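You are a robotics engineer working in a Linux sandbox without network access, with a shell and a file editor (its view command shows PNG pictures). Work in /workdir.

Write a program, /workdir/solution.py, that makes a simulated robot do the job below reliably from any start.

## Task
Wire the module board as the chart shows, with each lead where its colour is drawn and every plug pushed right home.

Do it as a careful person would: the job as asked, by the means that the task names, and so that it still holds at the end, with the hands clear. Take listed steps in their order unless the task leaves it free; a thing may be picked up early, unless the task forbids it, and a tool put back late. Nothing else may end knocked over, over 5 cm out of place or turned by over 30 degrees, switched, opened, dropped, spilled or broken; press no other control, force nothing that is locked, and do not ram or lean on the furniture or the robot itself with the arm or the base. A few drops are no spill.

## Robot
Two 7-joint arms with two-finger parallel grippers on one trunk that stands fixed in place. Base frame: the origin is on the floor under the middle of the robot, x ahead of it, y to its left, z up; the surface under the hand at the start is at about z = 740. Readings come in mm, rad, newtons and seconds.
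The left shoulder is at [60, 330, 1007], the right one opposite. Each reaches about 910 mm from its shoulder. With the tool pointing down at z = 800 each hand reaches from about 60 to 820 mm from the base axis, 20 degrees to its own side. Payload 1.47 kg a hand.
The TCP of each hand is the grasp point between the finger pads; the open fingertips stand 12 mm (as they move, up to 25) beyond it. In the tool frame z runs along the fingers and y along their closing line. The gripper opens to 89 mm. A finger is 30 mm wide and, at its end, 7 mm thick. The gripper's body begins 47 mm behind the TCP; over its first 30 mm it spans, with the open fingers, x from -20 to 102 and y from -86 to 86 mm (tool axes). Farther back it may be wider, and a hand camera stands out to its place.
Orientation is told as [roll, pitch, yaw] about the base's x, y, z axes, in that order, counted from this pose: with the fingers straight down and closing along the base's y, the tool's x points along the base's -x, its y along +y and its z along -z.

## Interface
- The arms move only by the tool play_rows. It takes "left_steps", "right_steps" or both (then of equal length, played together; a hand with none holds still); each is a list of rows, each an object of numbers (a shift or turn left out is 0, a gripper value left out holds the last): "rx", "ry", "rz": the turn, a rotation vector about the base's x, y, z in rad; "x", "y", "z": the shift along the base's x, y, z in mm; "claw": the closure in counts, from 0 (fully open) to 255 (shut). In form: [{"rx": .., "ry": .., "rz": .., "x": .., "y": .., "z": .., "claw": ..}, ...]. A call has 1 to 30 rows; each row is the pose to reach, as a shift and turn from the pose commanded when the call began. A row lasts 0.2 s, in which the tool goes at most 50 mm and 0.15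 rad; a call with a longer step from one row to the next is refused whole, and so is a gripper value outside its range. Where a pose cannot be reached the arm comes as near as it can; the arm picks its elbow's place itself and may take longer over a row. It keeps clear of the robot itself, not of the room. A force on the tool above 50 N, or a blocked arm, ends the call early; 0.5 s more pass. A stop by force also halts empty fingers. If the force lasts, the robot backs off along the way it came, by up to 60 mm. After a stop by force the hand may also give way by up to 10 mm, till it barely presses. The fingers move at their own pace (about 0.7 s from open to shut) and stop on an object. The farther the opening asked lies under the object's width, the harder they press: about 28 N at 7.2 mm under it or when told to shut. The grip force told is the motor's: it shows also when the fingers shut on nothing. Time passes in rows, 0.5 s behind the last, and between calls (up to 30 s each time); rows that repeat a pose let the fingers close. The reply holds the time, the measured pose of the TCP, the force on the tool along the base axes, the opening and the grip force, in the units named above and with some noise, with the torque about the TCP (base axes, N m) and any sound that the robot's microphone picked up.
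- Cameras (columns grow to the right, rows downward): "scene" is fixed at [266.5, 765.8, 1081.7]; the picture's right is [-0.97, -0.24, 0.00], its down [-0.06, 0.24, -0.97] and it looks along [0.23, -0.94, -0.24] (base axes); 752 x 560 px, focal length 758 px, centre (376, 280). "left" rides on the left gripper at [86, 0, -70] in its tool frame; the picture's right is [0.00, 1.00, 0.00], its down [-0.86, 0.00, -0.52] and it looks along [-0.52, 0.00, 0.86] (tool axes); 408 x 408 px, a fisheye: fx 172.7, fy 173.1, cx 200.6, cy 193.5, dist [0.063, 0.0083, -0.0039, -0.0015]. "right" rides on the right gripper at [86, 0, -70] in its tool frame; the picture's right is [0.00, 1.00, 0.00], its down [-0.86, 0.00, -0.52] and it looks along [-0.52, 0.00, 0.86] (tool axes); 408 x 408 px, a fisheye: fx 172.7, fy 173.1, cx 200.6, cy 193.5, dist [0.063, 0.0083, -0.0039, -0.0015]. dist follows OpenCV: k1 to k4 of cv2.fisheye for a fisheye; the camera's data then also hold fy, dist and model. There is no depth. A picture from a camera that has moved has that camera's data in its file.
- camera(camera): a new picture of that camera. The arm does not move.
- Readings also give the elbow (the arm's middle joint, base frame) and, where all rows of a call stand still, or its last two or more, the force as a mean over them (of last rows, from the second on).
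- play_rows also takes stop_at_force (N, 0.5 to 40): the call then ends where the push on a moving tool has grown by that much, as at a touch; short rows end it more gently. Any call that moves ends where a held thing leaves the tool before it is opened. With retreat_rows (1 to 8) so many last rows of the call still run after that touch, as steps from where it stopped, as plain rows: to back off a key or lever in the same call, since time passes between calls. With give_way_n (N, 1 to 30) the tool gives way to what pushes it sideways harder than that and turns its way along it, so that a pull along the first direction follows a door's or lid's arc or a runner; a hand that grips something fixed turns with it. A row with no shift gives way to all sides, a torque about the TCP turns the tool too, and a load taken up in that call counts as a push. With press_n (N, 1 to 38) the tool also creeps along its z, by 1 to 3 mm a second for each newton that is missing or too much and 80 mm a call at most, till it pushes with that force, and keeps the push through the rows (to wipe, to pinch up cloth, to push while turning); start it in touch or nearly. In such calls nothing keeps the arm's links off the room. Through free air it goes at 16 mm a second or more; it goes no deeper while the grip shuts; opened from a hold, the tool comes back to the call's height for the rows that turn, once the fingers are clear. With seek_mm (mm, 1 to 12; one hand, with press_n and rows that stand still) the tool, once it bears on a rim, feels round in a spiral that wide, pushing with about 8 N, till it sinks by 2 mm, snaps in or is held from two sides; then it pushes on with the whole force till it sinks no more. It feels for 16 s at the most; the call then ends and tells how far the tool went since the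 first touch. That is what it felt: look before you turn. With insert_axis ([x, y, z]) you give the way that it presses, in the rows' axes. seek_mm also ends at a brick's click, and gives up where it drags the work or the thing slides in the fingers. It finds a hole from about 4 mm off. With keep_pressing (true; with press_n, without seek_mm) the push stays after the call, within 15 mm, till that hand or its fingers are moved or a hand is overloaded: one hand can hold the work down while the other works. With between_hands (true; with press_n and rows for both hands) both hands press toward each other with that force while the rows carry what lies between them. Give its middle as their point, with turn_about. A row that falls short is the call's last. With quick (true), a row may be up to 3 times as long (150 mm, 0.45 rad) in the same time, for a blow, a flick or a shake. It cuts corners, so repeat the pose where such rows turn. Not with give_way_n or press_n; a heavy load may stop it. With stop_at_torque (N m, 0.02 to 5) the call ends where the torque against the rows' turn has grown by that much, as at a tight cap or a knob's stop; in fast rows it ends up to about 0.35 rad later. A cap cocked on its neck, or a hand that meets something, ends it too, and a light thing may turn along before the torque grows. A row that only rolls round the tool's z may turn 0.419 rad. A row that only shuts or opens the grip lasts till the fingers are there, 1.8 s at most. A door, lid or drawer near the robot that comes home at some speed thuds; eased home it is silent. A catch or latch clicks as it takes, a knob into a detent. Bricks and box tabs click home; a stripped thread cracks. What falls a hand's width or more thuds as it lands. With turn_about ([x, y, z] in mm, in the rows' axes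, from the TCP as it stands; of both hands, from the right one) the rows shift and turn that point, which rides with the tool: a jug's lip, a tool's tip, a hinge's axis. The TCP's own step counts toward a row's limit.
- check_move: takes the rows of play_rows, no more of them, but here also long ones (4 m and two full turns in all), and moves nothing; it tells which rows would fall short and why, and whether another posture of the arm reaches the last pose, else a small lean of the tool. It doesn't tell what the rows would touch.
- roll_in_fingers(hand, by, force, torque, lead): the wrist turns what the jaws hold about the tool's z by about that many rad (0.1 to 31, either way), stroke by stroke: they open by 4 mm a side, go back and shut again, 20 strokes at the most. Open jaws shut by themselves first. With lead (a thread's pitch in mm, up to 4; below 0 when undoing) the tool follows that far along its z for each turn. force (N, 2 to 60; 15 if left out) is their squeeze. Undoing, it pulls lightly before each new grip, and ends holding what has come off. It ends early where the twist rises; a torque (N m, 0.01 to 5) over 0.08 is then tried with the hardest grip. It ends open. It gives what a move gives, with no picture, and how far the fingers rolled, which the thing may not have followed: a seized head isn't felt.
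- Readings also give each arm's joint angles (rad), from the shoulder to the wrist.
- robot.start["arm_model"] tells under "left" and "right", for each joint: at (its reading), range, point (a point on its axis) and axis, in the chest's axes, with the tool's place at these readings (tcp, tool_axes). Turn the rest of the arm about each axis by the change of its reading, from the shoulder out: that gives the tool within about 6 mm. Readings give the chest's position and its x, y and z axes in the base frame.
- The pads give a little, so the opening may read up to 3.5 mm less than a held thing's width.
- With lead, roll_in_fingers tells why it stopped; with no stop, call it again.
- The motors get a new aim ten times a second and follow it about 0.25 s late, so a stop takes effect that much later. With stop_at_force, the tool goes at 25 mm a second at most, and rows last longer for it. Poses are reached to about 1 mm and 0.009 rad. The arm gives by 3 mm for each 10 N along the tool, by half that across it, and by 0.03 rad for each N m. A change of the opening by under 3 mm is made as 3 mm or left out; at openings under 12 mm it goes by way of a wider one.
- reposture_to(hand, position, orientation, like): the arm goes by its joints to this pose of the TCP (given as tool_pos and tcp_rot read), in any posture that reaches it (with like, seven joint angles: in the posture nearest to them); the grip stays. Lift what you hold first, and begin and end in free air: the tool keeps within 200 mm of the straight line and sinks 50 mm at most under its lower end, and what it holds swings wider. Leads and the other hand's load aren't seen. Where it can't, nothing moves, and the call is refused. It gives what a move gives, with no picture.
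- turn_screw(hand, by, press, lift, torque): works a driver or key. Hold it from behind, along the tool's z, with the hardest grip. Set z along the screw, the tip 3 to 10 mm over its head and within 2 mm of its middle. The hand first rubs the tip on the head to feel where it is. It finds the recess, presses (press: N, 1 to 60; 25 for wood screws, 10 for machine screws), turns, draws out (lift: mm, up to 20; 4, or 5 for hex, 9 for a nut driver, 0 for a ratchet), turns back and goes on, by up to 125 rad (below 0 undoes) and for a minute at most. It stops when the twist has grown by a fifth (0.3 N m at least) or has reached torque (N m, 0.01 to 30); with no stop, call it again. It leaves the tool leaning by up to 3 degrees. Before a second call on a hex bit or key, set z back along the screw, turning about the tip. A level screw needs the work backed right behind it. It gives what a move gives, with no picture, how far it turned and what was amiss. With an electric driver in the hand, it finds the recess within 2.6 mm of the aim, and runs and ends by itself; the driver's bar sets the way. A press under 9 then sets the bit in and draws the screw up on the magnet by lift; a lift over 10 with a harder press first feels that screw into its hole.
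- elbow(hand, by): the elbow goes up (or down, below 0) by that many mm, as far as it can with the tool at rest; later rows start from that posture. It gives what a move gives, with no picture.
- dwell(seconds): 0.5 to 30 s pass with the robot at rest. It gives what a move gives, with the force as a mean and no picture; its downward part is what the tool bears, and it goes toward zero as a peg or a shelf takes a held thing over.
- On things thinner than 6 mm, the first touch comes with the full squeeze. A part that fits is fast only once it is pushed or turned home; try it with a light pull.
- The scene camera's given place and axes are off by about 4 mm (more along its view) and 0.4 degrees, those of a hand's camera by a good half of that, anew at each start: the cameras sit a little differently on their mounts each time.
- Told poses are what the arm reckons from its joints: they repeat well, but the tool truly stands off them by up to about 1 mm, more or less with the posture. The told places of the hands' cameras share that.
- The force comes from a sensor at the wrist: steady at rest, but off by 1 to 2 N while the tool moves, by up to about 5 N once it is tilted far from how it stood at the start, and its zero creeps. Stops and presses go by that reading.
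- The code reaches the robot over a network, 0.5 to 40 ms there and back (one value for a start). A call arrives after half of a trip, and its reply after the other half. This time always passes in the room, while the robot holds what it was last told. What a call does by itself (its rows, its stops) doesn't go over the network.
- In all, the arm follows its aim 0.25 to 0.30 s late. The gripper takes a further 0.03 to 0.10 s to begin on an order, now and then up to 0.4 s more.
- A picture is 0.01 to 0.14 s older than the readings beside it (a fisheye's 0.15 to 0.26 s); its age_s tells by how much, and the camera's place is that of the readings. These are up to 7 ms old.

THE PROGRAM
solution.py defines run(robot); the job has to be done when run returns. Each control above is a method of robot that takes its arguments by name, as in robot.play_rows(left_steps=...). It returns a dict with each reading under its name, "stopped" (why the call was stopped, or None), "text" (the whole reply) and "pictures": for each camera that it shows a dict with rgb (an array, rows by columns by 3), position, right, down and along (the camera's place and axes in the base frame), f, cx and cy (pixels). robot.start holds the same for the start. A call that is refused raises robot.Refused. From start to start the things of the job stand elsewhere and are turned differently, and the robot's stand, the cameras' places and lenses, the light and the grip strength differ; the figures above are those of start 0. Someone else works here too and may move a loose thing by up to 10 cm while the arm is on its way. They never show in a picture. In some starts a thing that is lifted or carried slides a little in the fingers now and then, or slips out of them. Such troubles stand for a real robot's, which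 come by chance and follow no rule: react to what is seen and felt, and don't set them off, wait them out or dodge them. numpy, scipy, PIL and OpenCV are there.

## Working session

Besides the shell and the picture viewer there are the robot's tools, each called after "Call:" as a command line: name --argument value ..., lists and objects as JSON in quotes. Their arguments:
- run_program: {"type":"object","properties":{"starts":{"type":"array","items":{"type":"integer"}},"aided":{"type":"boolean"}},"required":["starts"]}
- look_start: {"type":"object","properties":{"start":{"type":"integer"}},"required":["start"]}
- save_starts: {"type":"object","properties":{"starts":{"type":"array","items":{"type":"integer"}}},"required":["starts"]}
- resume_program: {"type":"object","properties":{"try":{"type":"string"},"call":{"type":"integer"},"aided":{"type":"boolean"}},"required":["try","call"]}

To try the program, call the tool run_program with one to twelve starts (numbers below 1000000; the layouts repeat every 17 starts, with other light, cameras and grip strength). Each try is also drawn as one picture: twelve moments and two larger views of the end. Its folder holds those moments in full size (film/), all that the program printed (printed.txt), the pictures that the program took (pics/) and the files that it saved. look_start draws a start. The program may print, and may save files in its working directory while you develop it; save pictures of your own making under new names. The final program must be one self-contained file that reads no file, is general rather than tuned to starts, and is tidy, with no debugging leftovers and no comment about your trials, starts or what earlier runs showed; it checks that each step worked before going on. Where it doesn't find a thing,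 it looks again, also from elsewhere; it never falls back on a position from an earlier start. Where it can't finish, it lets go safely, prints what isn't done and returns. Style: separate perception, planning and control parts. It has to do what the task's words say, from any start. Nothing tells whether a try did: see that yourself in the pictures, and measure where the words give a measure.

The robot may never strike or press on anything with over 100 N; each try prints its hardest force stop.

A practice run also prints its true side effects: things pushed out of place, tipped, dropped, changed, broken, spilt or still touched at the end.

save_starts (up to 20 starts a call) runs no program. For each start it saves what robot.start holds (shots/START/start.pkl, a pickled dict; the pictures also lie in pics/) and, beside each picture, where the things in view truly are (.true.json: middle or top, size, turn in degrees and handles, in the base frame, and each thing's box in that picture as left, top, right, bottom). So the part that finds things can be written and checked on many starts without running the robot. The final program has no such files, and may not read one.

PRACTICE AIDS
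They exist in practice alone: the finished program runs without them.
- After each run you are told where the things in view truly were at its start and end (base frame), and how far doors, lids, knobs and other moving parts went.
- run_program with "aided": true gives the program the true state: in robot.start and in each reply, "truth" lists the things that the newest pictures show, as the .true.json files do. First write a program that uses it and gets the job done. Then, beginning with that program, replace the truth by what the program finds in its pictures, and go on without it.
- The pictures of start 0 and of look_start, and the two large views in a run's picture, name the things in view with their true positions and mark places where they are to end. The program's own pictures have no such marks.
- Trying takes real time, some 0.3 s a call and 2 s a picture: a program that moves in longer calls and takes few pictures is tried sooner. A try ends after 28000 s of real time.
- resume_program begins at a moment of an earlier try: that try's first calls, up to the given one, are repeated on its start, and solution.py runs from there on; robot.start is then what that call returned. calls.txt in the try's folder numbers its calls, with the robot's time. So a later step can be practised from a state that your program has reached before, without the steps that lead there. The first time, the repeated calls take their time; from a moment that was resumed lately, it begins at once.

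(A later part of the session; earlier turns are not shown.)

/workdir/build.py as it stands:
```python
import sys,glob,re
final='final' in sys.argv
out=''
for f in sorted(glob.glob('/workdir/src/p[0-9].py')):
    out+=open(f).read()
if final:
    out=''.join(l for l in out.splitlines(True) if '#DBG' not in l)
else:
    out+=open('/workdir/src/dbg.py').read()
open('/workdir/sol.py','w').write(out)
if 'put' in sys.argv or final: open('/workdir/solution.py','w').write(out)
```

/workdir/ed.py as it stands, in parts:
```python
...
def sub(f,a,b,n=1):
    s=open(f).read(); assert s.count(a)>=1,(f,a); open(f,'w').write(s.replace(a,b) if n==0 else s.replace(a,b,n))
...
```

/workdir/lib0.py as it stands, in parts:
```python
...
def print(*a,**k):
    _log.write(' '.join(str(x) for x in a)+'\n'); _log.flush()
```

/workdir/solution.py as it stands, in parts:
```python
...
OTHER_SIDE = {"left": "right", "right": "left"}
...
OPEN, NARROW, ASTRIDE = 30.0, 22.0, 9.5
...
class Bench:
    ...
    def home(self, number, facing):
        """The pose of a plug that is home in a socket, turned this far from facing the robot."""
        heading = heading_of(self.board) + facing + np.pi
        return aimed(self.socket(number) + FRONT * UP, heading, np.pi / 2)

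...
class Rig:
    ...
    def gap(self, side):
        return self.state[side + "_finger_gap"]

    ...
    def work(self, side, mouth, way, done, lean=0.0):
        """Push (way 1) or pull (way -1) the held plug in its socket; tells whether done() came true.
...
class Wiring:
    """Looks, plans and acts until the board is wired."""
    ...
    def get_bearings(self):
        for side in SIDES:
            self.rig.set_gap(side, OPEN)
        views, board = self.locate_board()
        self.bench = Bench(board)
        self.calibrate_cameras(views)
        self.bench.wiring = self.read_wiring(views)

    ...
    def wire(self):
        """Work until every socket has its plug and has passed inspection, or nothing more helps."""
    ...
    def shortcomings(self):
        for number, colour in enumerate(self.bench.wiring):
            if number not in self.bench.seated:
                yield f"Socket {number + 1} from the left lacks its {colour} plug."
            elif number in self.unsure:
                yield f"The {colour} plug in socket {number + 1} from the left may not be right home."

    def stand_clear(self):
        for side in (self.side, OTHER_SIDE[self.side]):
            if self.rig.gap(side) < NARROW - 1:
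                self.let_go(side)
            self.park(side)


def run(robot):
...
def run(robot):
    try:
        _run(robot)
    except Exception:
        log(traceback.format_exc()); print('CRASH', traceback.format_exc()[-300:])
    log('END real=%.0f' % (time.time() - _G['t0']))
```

```bash
cd /workdir && sed -n 331,600p src/p5.py
```

```text
        """Lower the held plug toward this tool pose until it rests, and leave it there."""
        self.rig.slide(side, tool, step=5, stop_at_force=4)
        self.let_go(side)

    def take_back(self, job, passed, reason):
        """Return the held plug to where it came from, from so far along its route."""
        route = job.route[passed:0:-1]
        if self.rig.holds(job.side, job.grasp.width) and self.carry(job, route) == len(route):
            self.lay_down(job.side, job.grasp.tool(3))
        else:
            self.let_go(job.side)
        raise Setback(reason)

    def enter(self, side, home, sweeping):
        """Bring the held plug's nose into the socket below it; tells whether that worked."""
        rig = self.rig
        for again in (False, True):
            if again:
                rig.slide(side, shifted(home, (NOSE_LENGTH + 6) * UP), step=4, stop_at_force=6)
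                rig.rake(side, 60)
            rig.slide(side, shifted(home, (NOSE_LENGTH + 1.5) * UP), step=4, stop_at_force=6)
            if (sweeping or again) and rig.holds(side):
                rig.sweep(side)
            if not rig.holds(side):
                return False
            if rig.seek(side, 9 if again else 6) and (rig.snapped or rig.is_caught(side)):
                return True
            log("NO: not found")  #DBG
            rig.slide(side, shifted(rig.tool(side), 12 * UP), step=5, stop_at_force=15)
        return False

    def shake_out(self, side, number, home, attempt):
        """Lead the held plug up, away from its other end and back, so that its cord falls anew."""
        board, plug = self.bench.board, self.bench.seated[number]
        other = self.bench.other_end(plug) or plug
        away, behind = np.sign(within(board, plug.middle)[1] - within(board, other.middle)[1]), (-1) ** attempt
        for offset in ((0, 10 * away, 50), (0, 60 * away, 110), (25 * behind, 25 * away, 55), (0, 0, 30)):
            self.rig.slide(side, shifted(home, board[:3, :3] @ offset), stop_at_force=SNAG_LIMIT)

    def feel_seating(self, side, number):
        """How far the plug in a socket stands proud; one that is nearly home is pressed down.

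        It is felt until two readings agree, since a pinched cord lifts a plug again only slowly.
        """
        rim = self.bench.board[2, 3]
        gauge = shifted(gauge_pose(self.bench.seated[number]), (self.rim_heights.get(side, rim) - rim) * UP)
        last = None
        for _ in range(6):
            nearly = last is not None and abs(last - SEATING_TOLERANCE) < 0.3
            proud = self.rig.tamp(side, gauge, TAMPING_FORCE if nearly else TOUCHING_FORCE)
            if proud is None:
                continue
            if last is not None and (min(proud, last) > 1.5 * SEATING_TOLERANCE or abs(proud - last) < 0.5):
                return proud
            last = proud
        return np.inf if last is None else last

    def grip_afresh(self, side, grasp):
        """Close the fingers on a standing plug; tells whether it is there."""
        rig = self.rig
        rig.set_gap(side, grasp.opening)
        rig.slide(side, grasp.tool(), step=5, stop_at_force=10)
        rig.rest()
        rig.tare(side)
        rig.set_gap(side, 0)
        rig.snapped = False
        return rig.holds(side)

    def clear_under(self, side, number, home, attempt):
        """Clear the socket under the held plug of cords and enter it again, or else lay the plug down."""
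        rig = self.rig
        log("NO: CURE")  #DBG
        self.look("scene"), self.look(side)  #DBG
        rig.rake(side, 55 + 8 * attempt)
        self.look("scene"), self.look(side)  #DBG
        self.shake_out(side, number, home, attempt)
        if self.enter(side, home, True):
            return True
        rig.slide(side, shifted(home, 30 * UP - 90 * self.bench.board[:3, 0]))
        rig.slide(side, shifted(rig.tool(side), -60 * UP), step=5, stop_at_force=4)
        return False

    def press_home(self, side, number, latched):
        """See that the plug in a socket is right home, and let go of it.

        A plug that has not latched is gripped afresh and pushed again, as is one that was home before.
        Any other that stands proud has a cord under it, and is taken out while the socket is cleared.
        """
        rig, plug, mouth = self.rig, self.bench.seated[number], self.bench.socket(number)
        grasp, present, home = socket_grasps(plug)[0], True, False
        for attempt in range(7):
            proud = self.feel_seating(side, number) if latched else np.inf
            present, home = proud > -2 * SEATING_TOLERANCE, proud < SEATING_TOLERANCE
            if home or attempt == 6 or not (present := self.grip_afresh(side, grasp)):
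                break
            if plug in self.proven:
                log("NO: SHOVE")  #DBG
                if home := not rig.push(side, mouth):
                    break
                self.proven.remove(plug)
            elif not latched and attempt % 3 < 2:
                rig.pull(side, mouth, 2.5)
                rig.seek(side)
                latched = rig.push(side, mouth)
            elif not rig.pull(side, mouth, NOSE_LENGTH + 6):
                log("NO: stuck")  #DBG
                latched = True
            elif present := self.clear_under(side, number, grasp.tool(), attempt):
                latched = rig.push(side, mouth)
            else:
                break
        self.unsure.add(number)
        if not present:
            log("NO PLUG in", number, rig.gap(side))  #DBG
            del self.bench.seated[number]
        elif home:
            self.unsure.remove(number)
            self.proven.add(plug)
        self.let_go(side)

    def plug_in(self, job):
        """Take the held plug from just over its socket right home."""
        rig, bench, side, home = self.rig, self.bench, job.side, job.route[-1][0]
        self.look(side), note_hold(self, job, rig.tool(side) @ np.linalg.inv(job.grasp.grip), 0)  #DBG
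        rig.rest()
        rig.tare(side)
        self.unsure.add(job.socket)
        if not self.enter(side, home, False):
            rig.slide(side, job.route[-2][0], step=6)
            self.take_back(job, len(job.route) - 2, "the plug did not find its socket")
        latched = rig.push(side, bench.socket(job.socket), lean=1.5)
        log("PRESSED", latched, True, (rig.tool(side)[:3, 3] - home[:3, 3]).round(1))  #DBG
        bench.loose = [plug for plug in bench.loose if plug is not job.plug]
        bench.seated[job.socket] = Plug(job.plug.colour, job.goal)
        self.press_home(side, job.socket, latched)
        if job.socket not in bench.seated:
            raise Setback("the plug did not stay in its socket")

    def perform(self, job):
        """Take a plug and bring it to the job's goal."""
        rig, bench = self.rig, self.bench
        standing = [number for number, plug in bench.seated.items() if plug is job.plug]
        if standing:
            self.take(job)
        else:
            job = self.take_flat(self.close_in(job))
        bench.failed_grasps.append(job.grasp.tool())
        for number in standing:
            self.unsure.add(number)
            if not rig.pull(job.side, bench.socket(number), NOSE_LENGTH + 6):
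                self.let_go(job.side)
                raise Setback("the plug did not come out of its socket")
            del bench.seated[number]
        for passed, (tool, joints) in enumerate(job.route[1:3]):
            lifted = rig.slide(job.side, tool, step=8, stop_at_force=CORD_PULL_LIMIT)
            if not lifted and (rig.state["stopped"] or not rig.swing(job.side, joints, tool)):
                self.unsure.update(bench.seated)
                self.take_back(job, passed, "the plug is held back")
        self.focus = 0.6 * within(bench.board, job.goal[:3, 3])[1]
        route = job.route[3:-1]
        passed = self.carry(job, route)
        if passed < len(route):
            self.take_back(job, passed + 2, "the cord or the arm is held back")
        if job.socket is None:
            self.setbacks[job.plug.colour] += 1
            self.lay_down(job.side, job.route[-1][0])
        else:
            self.plug_in(job)
            self.setbacks[job.plug.colour] = 0
        bench.failed_grasps.clear()

    # ---- The whole board -------------------------------------------------------------

    def feel_again(self, number):
        """Press the plug in a socket home once more, and strike it off if the socket proves empty."""
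        plug = self.bench.seated[number]
        grasp = socket_grasps(plug)[0]
        self.unsure.add(number)
        for side in nearer_first(plug.middle):
            self.work_with(side)
            if self.move_to(side, grasp.tool(LIFT + 15)):
                self.press_home(side, number, latched=True)
                log("REPRESSED", number, number not in self.unsure, number in self.bench.seated)  #DBG
                self.views = []
                return

    def inspect(self, numbers):
        """Look at these sockets and feel those that seem amiss; tells whether any were not as thought."""
        bench, before, odd = self.bench, set(self.bench.seated), {}
        for group in np.array_split(np.arange(len(SOCKETS)), 4):
            if chosen := sorted(set(group.tolist()) & set(numbers)):
                y = SOCKETS[chosen, 1].mean()
                sides = nearer_first(bench.socket(chosen[0]))
                views = self.look_from(sides, (-120, y, 70, 0, 55, 180)) + [self.look("scene")]
                for number in chosen:
                    plug = bench.seated.get(number) or Plug(bench.wiring[number], bench.home(number, 0))
                    match = standing_match(self.sights(views, plug.colour, plug), plug.pose)
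                    log("SEAT", number, plug.colour, int(number in bench.seated), round(match, 2))  #DBG
                    if (match > 0.42) != (number in bench.seated):
                        odd[number] = plug
        bench.seated.update(odd)
        bench.loose = [plug for plug in bench.loose if all(plug.colour != other.colour for other in odd.values())]
        for number in odd:
            self.feel_again(number)
        self.unsure &= set(bench.seated)
        return set(bench.seated) != before

    def attempt(self, job):
        note_job(self, job, "JOB")  #DBG
        try:
            self.perform(job)
        except Setback as setback:
            log("SETBACK", setback)  #DBG
            self.setbacks[job.plug.colour] += 1
        self.withdraw(self.side)

    def take_stock(self):
        """Find out what is in the sockets that are in doubt, which are all if a plug was heard to pop out."""
        doubted = self.unsure - set(self.bench.seated)
        if self.rig.popped:
            log("NO: POP heard")  #DBG
            self.rig.popped, doubted = False, set(range(len(SOCKETS)))
            self.unsure.update(doubted)
        self.inspect(doubted)

    def wire(self):
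        """Work until every socket has its plug and has passed inspection, or nothing more helps."""
        bench = self.bench
        for _ in range(MOST_STEPS):
            self.take_stock()
            if job := self.choose():
                self.attempt(job)
            elif doubted := [number for number in sorted(self.unsure) if self.rechecks[number] < 3]:
                self.rechecks.update(doubted)
                for number in doubted:
                    self.feel_again(number)
            elif not self.inspect(range(len(SOCKETS))):
                unfinished = [colour for colour in COLOURS if bench.open_sockets(colour)]
                self.restarts.update(unfinished)
                if all(self.restarts[colour] >= 3 for colour in unfinished):
                    return
                self.views, self.focus = [], -self.focus

    def shortcomings(self):
        for number, colour in enumerate(self.bench.wiring):
            if number not in self.bench.seated:
                yield f"Socket {number + 1} from the left lacks its {colour} plug."
            elif number in self.unsure:
                yield f"The {colour} plug in socket {number + 1} from the left may not be right home."

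    def stand_clear(self):
        for side in (self.side, OTHER_SIDE[self.side]):
            if self.rig.gap(side) < NARROW - 1:
                self.let_go(side)
            self.park(side)


def run(robot):
    wiring = Wiring(robot)
    try:
        wiring.get_bearings()
        wiring.wire()
        print("\n".join(wiring.shortcomings()) or "The board is wired, with every plug home.")
    except (Unfinished, robot.Refused) as reason:
        print("The wiring is not finished:", reason)
    if wiring.bench is not None:
        wiring.stand_clear()
```

```bash
cd /workdir && cat ed.py && python3 - <<'EOF'
from ed import *
sub(p5, '''    def shortcomings(self):
        for number, colour in enumerate(self.bench.wiring):
''', '''    def shortcomings(self):
        """What is not done, in words."""
        if self.bench is None or not self.bench.wiring:
            yield "No lead has been plugged in."
            return
        for number, colour in enumerate(self.bench.wiring):
''')
sub(p5, '''    def stand_clear(self):
        for side in (self.side, OTHER_SIDE[self.side]):
            if self.rig.gap(side) < NARROW - 1:
''', '''    def stand_clear(self):
        """Let go of whatever is still held and take both hands away from the work."""
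        for side in (self.side, OTHER_SIDE[self.side]) if self.bench else ():
            if self.rig.gap(side) < NARROW - 1:
''')
s=open(p5).read()
i=s.index('def run(robot):')
s=s[:i]+'''def run(robot):
    wiring = Wiring(robot)
    for steps in ((wiring.get_bearings, wiring.wire), (wiring.stand_clear,)):
        try:
            for step in steps:
                step()
        except (Unfinished, robot.Refused) as reason:
            print("The work was broken off:", reason)
    print("\\n".join(wiring.shortcomings()) or "The board is wired, with every plug home.")
'''
open(p5,'w').write(s)
EOF
python3 build.py final && wc solution.py && python3 -m pyflakes solution.py; python3 -m pycodestyle --max-line-length=120 solution.py | head; awk '{print length($0)}' solution.py | sort -n | uniq -c | tail -22; grep -n "log(\|note_\|DBG\|traceback\|pickle\|open(" solution.py
```

```text
p1,p2,p3,p4,p5=['src/p%d.py'%i for i in range(1,6)]
def sub(f,a,b,n=1):
    s=open(f).read(); assert s.count(a)>=1,(f,a); open(f,'w').write(s.replace(a,b) if n==0 else s.replace(a,b,n))
def between(f,a,b,new):
    s=open(f).read(); i=s.index(a); j=s.index(b,i) if b else len(s); open(f,'w').write(s[:i]+new+s[j:])
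 1930 10799 92293 solution.py
     17 93
     14 94
     15 95
     10 96
     16 97
     13 98
     16 99
     14 100
     16 101
      8 102
     13 103
      5 104
      5 105
      9 106
      2 107
      5 108
      4 109
      3 110
      3 111
      5 113
      2 114
      1 116
378:            if np.abs(np.log(np.abs(steps[1:] / steps[:-1]))).max() < 0.3:
python3.13: No module named pyflakes
python3.13: No module named pycodestyle
```

```bash
cd /workdir && python3 - <<'EOF'
from ed import *
s=open(p5).read()
i=s.index('def run(robot):')
s=s[:i]+'''def run(robot):
    wiring = Wiring(robot)
    try:
        wiring.get_bearings()
        wiring.wire()
    except (Unfinished, robot.Refused) as reason:
        print("The work was broken off:", reason)
    if wiring.bench is not None:
        wiring.stand_clear()
    print("\\n".join(wiring.shortcomings()) or "The board is wired, with every plug home.")
'''
s=s.replace("for side in (self.side, OTHER_SIDE[self.side]) if self.bench else ():","for side in (self.side, OTHER_SIDE[self.side]):")
open(p5,'w').write(s)
EOF
python3 build.py final && cat > lint.py <<'EOF'
import ast,builtins,collections,sys
src=open('solution.py').read(); t=ast.parse(src)
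loads=collections.Counter(); attrs=collections.Counter()
for n in ast.walk(t):
    if isinstance(n,ast.Name) and isinstance(n.ctx,ast.Load): loads[n.id]+=1
    if isinstance(n,ast.Attribute) and isinstance(n.ctx,ast.Load): attrs[n.attr]+=1
top=set()
for n in t.body:
    if isinstance(n,(ast.FunctionDef,ast.ClassDef)): top.add(n.name)
    elif isinstance(n,ast.Assign):
        for x in ast.walk(n):
            if isinstance(x,ast.Name) and isinstance(x.ctx,ast.Store): top.add(x.id)
    elif isinstance(n,(ast.Import,ast.ImportFrom)):
        for a in n.names: top.add((a.asname or a.name).split('.')[0])
print('unused top',[x for x in top if not loads[x]])
for c in [n for n in t.body if isinstance(n,ast.ClassDef)]:
    for m in c.body:
        if isinstance(m,ast.FunctionDef) and not attrs[m.name] and not m.name.startswith('__'): print('unused method',c.name,m.name)
for n in ast.walk(t):
    if isinstance(n,ast.Attribute) and isinstance(n.ctx,ast.Store) and not attrs[n.attr]: print('unread attr',n.attr,n.lineno)
def funcs(t):
    for n in t.body:
        if isinstance(n,ast.FunctionDef): yield n
        if isinstance(n,ast.ClassDef): yield from funcs(n)
for f in funcs(t):
    st=set();ld=set()
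    for n in ast.walk(f):
        if isinstance(n,ast.Name): (ld if isinstance(n.ctx,ast.Load) else st).add(n.id)
        if isinstance(n,ast.arg): st.add(n.arg)
        if isinstance(n,ast.FunctionDef) and n is not f: st.add(n.name)
        if isinstance(n,ast.ExceptHandler) and n.name: st.add(n.name)
    u=st-ld-{'_','self'}
    if u: print('unused local',f.name,u)
    und=ld-st-top-set(dir(builtins))
    if und: print('undefined',f.name,und)
EOF
python3 lint.py; awk 'length($0)>108{print FILENAME":"NR": "$0}' solution.py; grep -n "#" solution.py | grep -v "# ====\|# ----"
```

```text
unused top ['run']
unused method Plug axis
unused local attempt {'setback'}
solution.py:914:     repeats = sum(distance(tool[:3, 3], failed[:3, 3]) < 20 and np.trace(tool[:3, :3].T @ failed[:3, :3]) > 2.9
solution.py:922:     frames = [level @ aimed([0, 0, 0], 0, 0, roll * DEG) for roll in np.arange(0, 360 if rolled else 1, 22.5)]
solution.py:985:     others = np.array([within(bench.board, plug.middle)[1] for plug in bench.loose if plug.colour != colour])
solution.py:998:         cost = abs(facing * DEG) + abs(goal[1, 3] - plug.middle[1]) / 200 + 2 * (bench.other_end(plug) is None)
solution.py:1017:             tightness = grasp_cost(bench, Grasp(plug, shifted(pose, 8 * bench.board[:3, 0]), grip_pose(22), OPEN))
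solution.py:1034:     return [Grasp(plug, plug.pose, grip_pose(lean, 5, -5), NARROW + 4, cost) for lean, cost in LEANS.items()]
solution.py:1074:     turned = np.array([-120 if job.socket is not None else last[0], (first[1] + last[1]) / 2, max(first[2], 45)])
solution.py:1265:                          for angle in np.linspace(-1, 3 * np.pi, 28).clip(0)], press_n=4, insert_axis=[0, 0, -1])
solution.py:1294:             shift = (np.r_[np.clip(0.25 * force[:2], -1.5, 1.5), np.clip((force[2] - way * wanted) / 1.4, -4, 4)]
solution.py:1339:         """Go by the joints to a posture, in legs the robot accepts and while free(); tells whether it got there."""
solution.py:1444:         """The view from a viewpoint, or from one turned aside, in a list that is empty if no hand gets there."""
solution.py:1570:             for spots, choosy, clearing in ((SURVEY_SPOTS[:1], True, False), (SURVEY_SPOTS[1:2], True, True),
solution.py:1613:         jobs = insertion_jobs(self.bench, job.plug, clean(grasps), [] if job.socket is None else [job.socket])
solution.py:1651:                                       if all(0.3 < abs(across @ grasp.frame[:3, 1]) < 0.95 for across in tried)])
solution.py:1664:             arrived = rig.swing(side, joints, tool, lambda: np.linalg.norm(rig.load(side)) < CORD_PULL_LIMIT)
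solution.py:1708:         away, behind = np.sign(within(board, plug.middle)[1] - within(board, other.middle)[1]), (-1) ** attempt
solution.py:1864:         bench.loose = [plug for plug in bench.loose if all(plug.colour != other.colour for other in odd.values())]
solution.py:1878:         """Find out what is in the sockets that are in doubt, which are all if a plug was heard to pop out."""
19:# Shapes and geometry
30:# A plug's frame has its origin in the middle and x toward the nose.
35:# The board's frame has its origin amid the row of sockets, x toward the chart and z up.
179:# Perception
445:# Probes on and around a plug: along its axis, across it, and whether the plug is there.
649:# Planning
656:# Over the sockets: where a lead held by one plug dangles free, and where it just touches the bench.
660:# Ways of gripping with what they cost: the hand's lean over the cord in degrees, and how much
661:# deeper than the bench would allow the fingers reach at which opening.
667:# What the arms keep off, in the board's frame: the board, the chart and the bench's flanks.
1139:# Control
1143:# The steps of a push or pull: the force, and how many degrees the plug is rocked ahead and aside.
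1359:# The job
1362:# Viewpoints: x, y, height over the bench, heading, lean, and the camera's turn about the fingers.
1363:# Those for the calibration are the left hand's, and are mirrored for the right one.
1367:# Those for finding plugs are counted from the place of interest, the first from before the board.
```

```bash
cd /workdir && cp solution.py old/final_a.py && awk 'length($0)>100{print NR": "$0}' solution.py
```

```text
201:         surround = np.where(free, cv2.blur(value, (3, 3)), np.median(value[free]) if free.any() else 1)
338:     useful = Counter(view.camera for view, (numbers, _) in zip(views, sightings) if len(numbers) > 2)
407:         self.known = free * ~view.covered_by([carried(board, mark) for mark in board_marks(colour)], 1)
439:         good = clear & (score > 0.36) & (score > cv2.dilate(score, np.ones((5, 5), np.uint8)) - 0.08)
484:         nearest = np.minimum(nearest, (pixels @ outward.T - (corners * outward).sum(axis=1)).max(axis=1))
495:         corners = view.project(np.vstack([carried(pose, np.vstack(PLUG_PARTS[:3])) for pose in poses]))
564:     """How much less credible a pose is for floating, having its nose up or being at the bench's edge."""
577:     return max((Plug(colour, pose, match - oddness(board, pose)) for pose, match in (ahead, behind)),
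644:     return max(fit_outline(sights, lambda v: [shifted(home, v + proud * UP)], np.array([0.4, 0.4, 5]))[1]
718:             wanted = np.r_[miss, -0.05 * outboard, -2.5 * joints[2], -12 * cramp, 1.5 * (seed - joints)]
765:             nearest = min(nearest, box_distance(local, body).min(), box_distance(local, shaft).min())
827:     """How far the hand has to come toward the robot to be out from among the seated leads' cords."""
838:         return np.array([bench.clearance(hand), box_distance(within(bench.board, hand), cords).min(),
853:     for up, down in ((0, 0), (60, 0), (0, 60), (60, 60), (130, 60), (60, 130), (130, 130), (200, 200)):
914:     repeats = sum(distance(tool[:3, 3], failed[:3, 3]) < 20 and np.trace(tool[:3, :3].T @ failed[:3, :3]) > 2.9
922:     frames = [level @ aimed([0, 0, 0], 0, 0, roll * DEG) for roll in np.arange(0, 360 if rolled else 1, 22.5)]
947:     """The upright grasps of a plug's nose or boot, for which a finger may wedge a neighbour aside."""
951:     for shoulder, flipped, offset in itertools.product((FRONT, REAR - 4), (False, True), (-3.5, 0, 3.5)):
974:     for turn, twisting in ((easy, 0), (easy - 2 * np.pi * np.sign(easy), 4 * bench.anchored(grasp.plug))):
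983:     """The cost and the y, in the board's frame, of letting down a lead's free end clear of the others."""
985:     others = np.array([within(bench.board, plug.middle)[1] for plug in bench.loose if plug.colour != colour])
989:              + np.abs(offsets - 70 * np.sign(mate - own)) / 150 + np.exp(-((resting - own) / 45) ** 2)
998:         cost = abs(facing * DEG) + abs(goal[1, 3] - plug.middle[1]) / 200 + 2 * (bench.other_end(plug) is None)
1003:             room = min(bench.clearance(hand + 9 * UP, plug) - 1, bench.loose_clearance(hand, plug) + 3)
1009:     """Poses on the open bench in which a plug could be taken for plugging in, each with its cost."""
1017:             tightness = grasp_cost(bench, Grasp(plug, shifted(pose, 8 * bench.board[:3, 0]), grip_pose(22), OPEN))
1034:     return [Grasp(plug, plug.pose, grip_pose(lean, 5, -5), NARROW + 4, cost) for lean, cost in LEANS.items()]
1044:     """Poses at these places in the board's frame that turn evenly from start to goal, in this sense."""
1053:     """A lead's first plug is carried so high that the other one dangles, and lands clear of the board."""
1069:     drawn = shifted(lifted, -min(overhang(bench, lifted @ job.grasp.grip), 110) * bench.board[:3, 0])
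1074:     turned = np.array([-120 if job.socket is not None else last[0], (first[1] + last[1]) / 2, max(first[2], 45)])
1076:     poses = [lifted, drawn, *sweep_poses(bench, start, goal, first + shares * (turned - first), job.turn)]
1098:     """The job with its route (tool poses and postures from grasp to goal) and full cost, or None."""
1099:     tools = [pose @ job.grasp.grip for pose in [job.grasp.frame, *carry_poses(bench, job), job.goal]]
1100:     if min(bench.clearance(carried(tool, hand_points(HELD_GAP)), job.plug) for tool in tools[1:-1]) < 6:
1217:             balls = [middle + radius * ball for middle, radius in zip(*arm.balls(self.joints(side)))]
1239:         count = int(min(28, max(np.linalg.norm(move[:3]) / step, np.linalg.norm(move[3:]) / 0.1))) + 1
1241:         return self.play(side, rows, **options) and distance(self.tool(side)[:3, 3], goal[:3, 3]) < 5
1258:         return not self.play(side, [{}] * 7, press_n=SEEKING_FORCE, insert_axis=[0, 0, -1], seek_mm=radius)
1265:                          for angle in np.linspace(-1, 3 * np.pi, 28).clip(0)], press_n=4, insert_axis=[0, 0, -1])
1270:         """Draw the held plug's nose from behind the spot below it to far before it, and any cord along."""
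1281:         """Push (way 1) or pull (way -1) the held plug in its socket; tells whether done() came true.
1292:             rocked = rotation((way * (lean + ahead) * forward + aside * np.cross(forward, UP)) * DEG)
1294:             shift = (np.r_[np.clip(0.25 * force[:2], -1.5, 1.5), np.clip((force[2] - way * wanted) / 1.4, -4, 4)]
1339:         """Go by the joints to a posture, in legs the robot accepts and while free(); tells whether it got there."""
1368: SURVEY_SPOTS = ((-245, 0, 135, 0, 28, 180), (-130, 0, 170, 0, 35, 180), (-170, 130, 150, -30, 35, 180),
1369:                 (-170, -130, 150, 30, 35, 180), (-50, 0, 200, 0, 15, 180), (-260, 0, 200, 0, 0, 180))
1397:             goals = [goal for goal in [arm.solve(tool, start), *arm.postures(tool)] if goal is not None
1421:         for gap, way in ((OPEN, back + 0.2 * UP), (ASTRIDE, back - 0.3 * UP), (NARROW, back + across),
1434:             self.rig.slide(side, shifted(tool, -way * self.bench.board[:3, 0]), stop_at_force=SNAG_LIMIT)
1444:         """The view from a viewpoint, or from one turned aside, in a list that is empty if no hand gets there."""
1447:             if self.move_to(side, viewpoint(self.bench.board, *np.add(spot, [0, 0, 0, swerve, 0, 0]))):
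1479:         spot = shifted(spot, between - fingers[fingers[:, 2] < fingers[:, 2].min() + 0.1].mean(axis=0))
1480:         if not (self.move_to(side, shifted(spot, 50 * UP)) and rig.slide(side, shifted(spot, 9 * UP))):
1552:                 for job in insertion_jobs(bench, plug, clean(find_grasps(bench, plug, leans, rolled)),
1559:             bench, plug, find_grasps(bench, plug, MOVING_LEANS, True, True) + end_grasps(bench, plug))])
1570:             for spots, choosy, clearing in ((SURVEY_SPOTS[:1], True, False), (SURVEY_SPOTS[1:2], True, True),
1573:                 job = self.plan_for([plug for plug in bench.loose if plug.colour in colours and not (
1581:                             insertion_jobs(bench, plug, socket_grasps(plug), bench.sockets_of(plug.colour)))
1595:         """Bring the hand over a loose plug, measuring it anew on the way; gives the job as it then is."""
1612:         """The best job that has the same hand and socket as this one, with one of these grasps, or None."""
1613:         jobs = insertion_jobs(self.bench, job.plug, clean(grasps), [] if job.socket is None else [job.socket])
1614:         return cheapest(self.bench, self.rig.arms, [other for other in jobs if other.side == job.side])
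1618:         job = self.alike(job, find_grasps(self.bench, job.plug, LEANS)) or self.plan_for([job.plug], True)
1645:         """Take a loose plug, and again with the hand rolled if the jaws caught its edges; gives the job."""
1650:             rolled = self.alike(job, [grasp for grasp in find_grasps(self.bench, job.plug, LEANS, True)
1651:                                       if all(0.3 < abs(across @ grasp.frame[:3, 1]) < 0.95 for across in tried)])
1664:             arrived = rig.swing(side, joints, tool, lambda: np.linalg.norm(rig.load(side)) < CORD_PULL_LIMIT)
1708:         away, behind = np.sign(within(board, plug.middle)[1] - within(board, other.middle)[1]), (-1) ** attempt
1709:         for offset in ((0, 10 * away, 50), (0, 60 * away, 110), (25 * behind, 25 * away, 55), (0, 0, 30)):
1718:         gauge = shifted(gauge_pose(self.bench.seated[number]), (self.rim_heights.get(side, rim) - rim) * UP)
1725:             if last is not None and (min(proud, last) > 1.5 * SEATING_TOLERANCE or abs(proud - last) < 0.5):
1742:         """Clear the socket under the held plug of cords and enter it again, or else lay the plug down."""
1755:         A plug that has not latched is gripped afresh and pushed again, as is one that was home before.
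1756:         Any other that stands proud has a cord under it, and is taken out while the socket is cleared.
1839:         """Press the plug in a socket home once more, and strike it off if the socket proves empty."""
1851:         """Look at these sockets and feel those that seem amiss; tells whether any were not as thought."""
1859:                     plug = bench.seated.get(number) or Plug(bench.wiring[number], bench.home(number, 0))
1864:         bench.loose = [plug for plug in bench.loose if all(plug.colour != other.colour for other in odd.values())]
1878:         """Find out what is in the sockets that are in doubt, which are all if a plug was heard to pop out."""
1912:                 yield f"The {colour} plug in socket {number + 1} from the left may not be right home."
```

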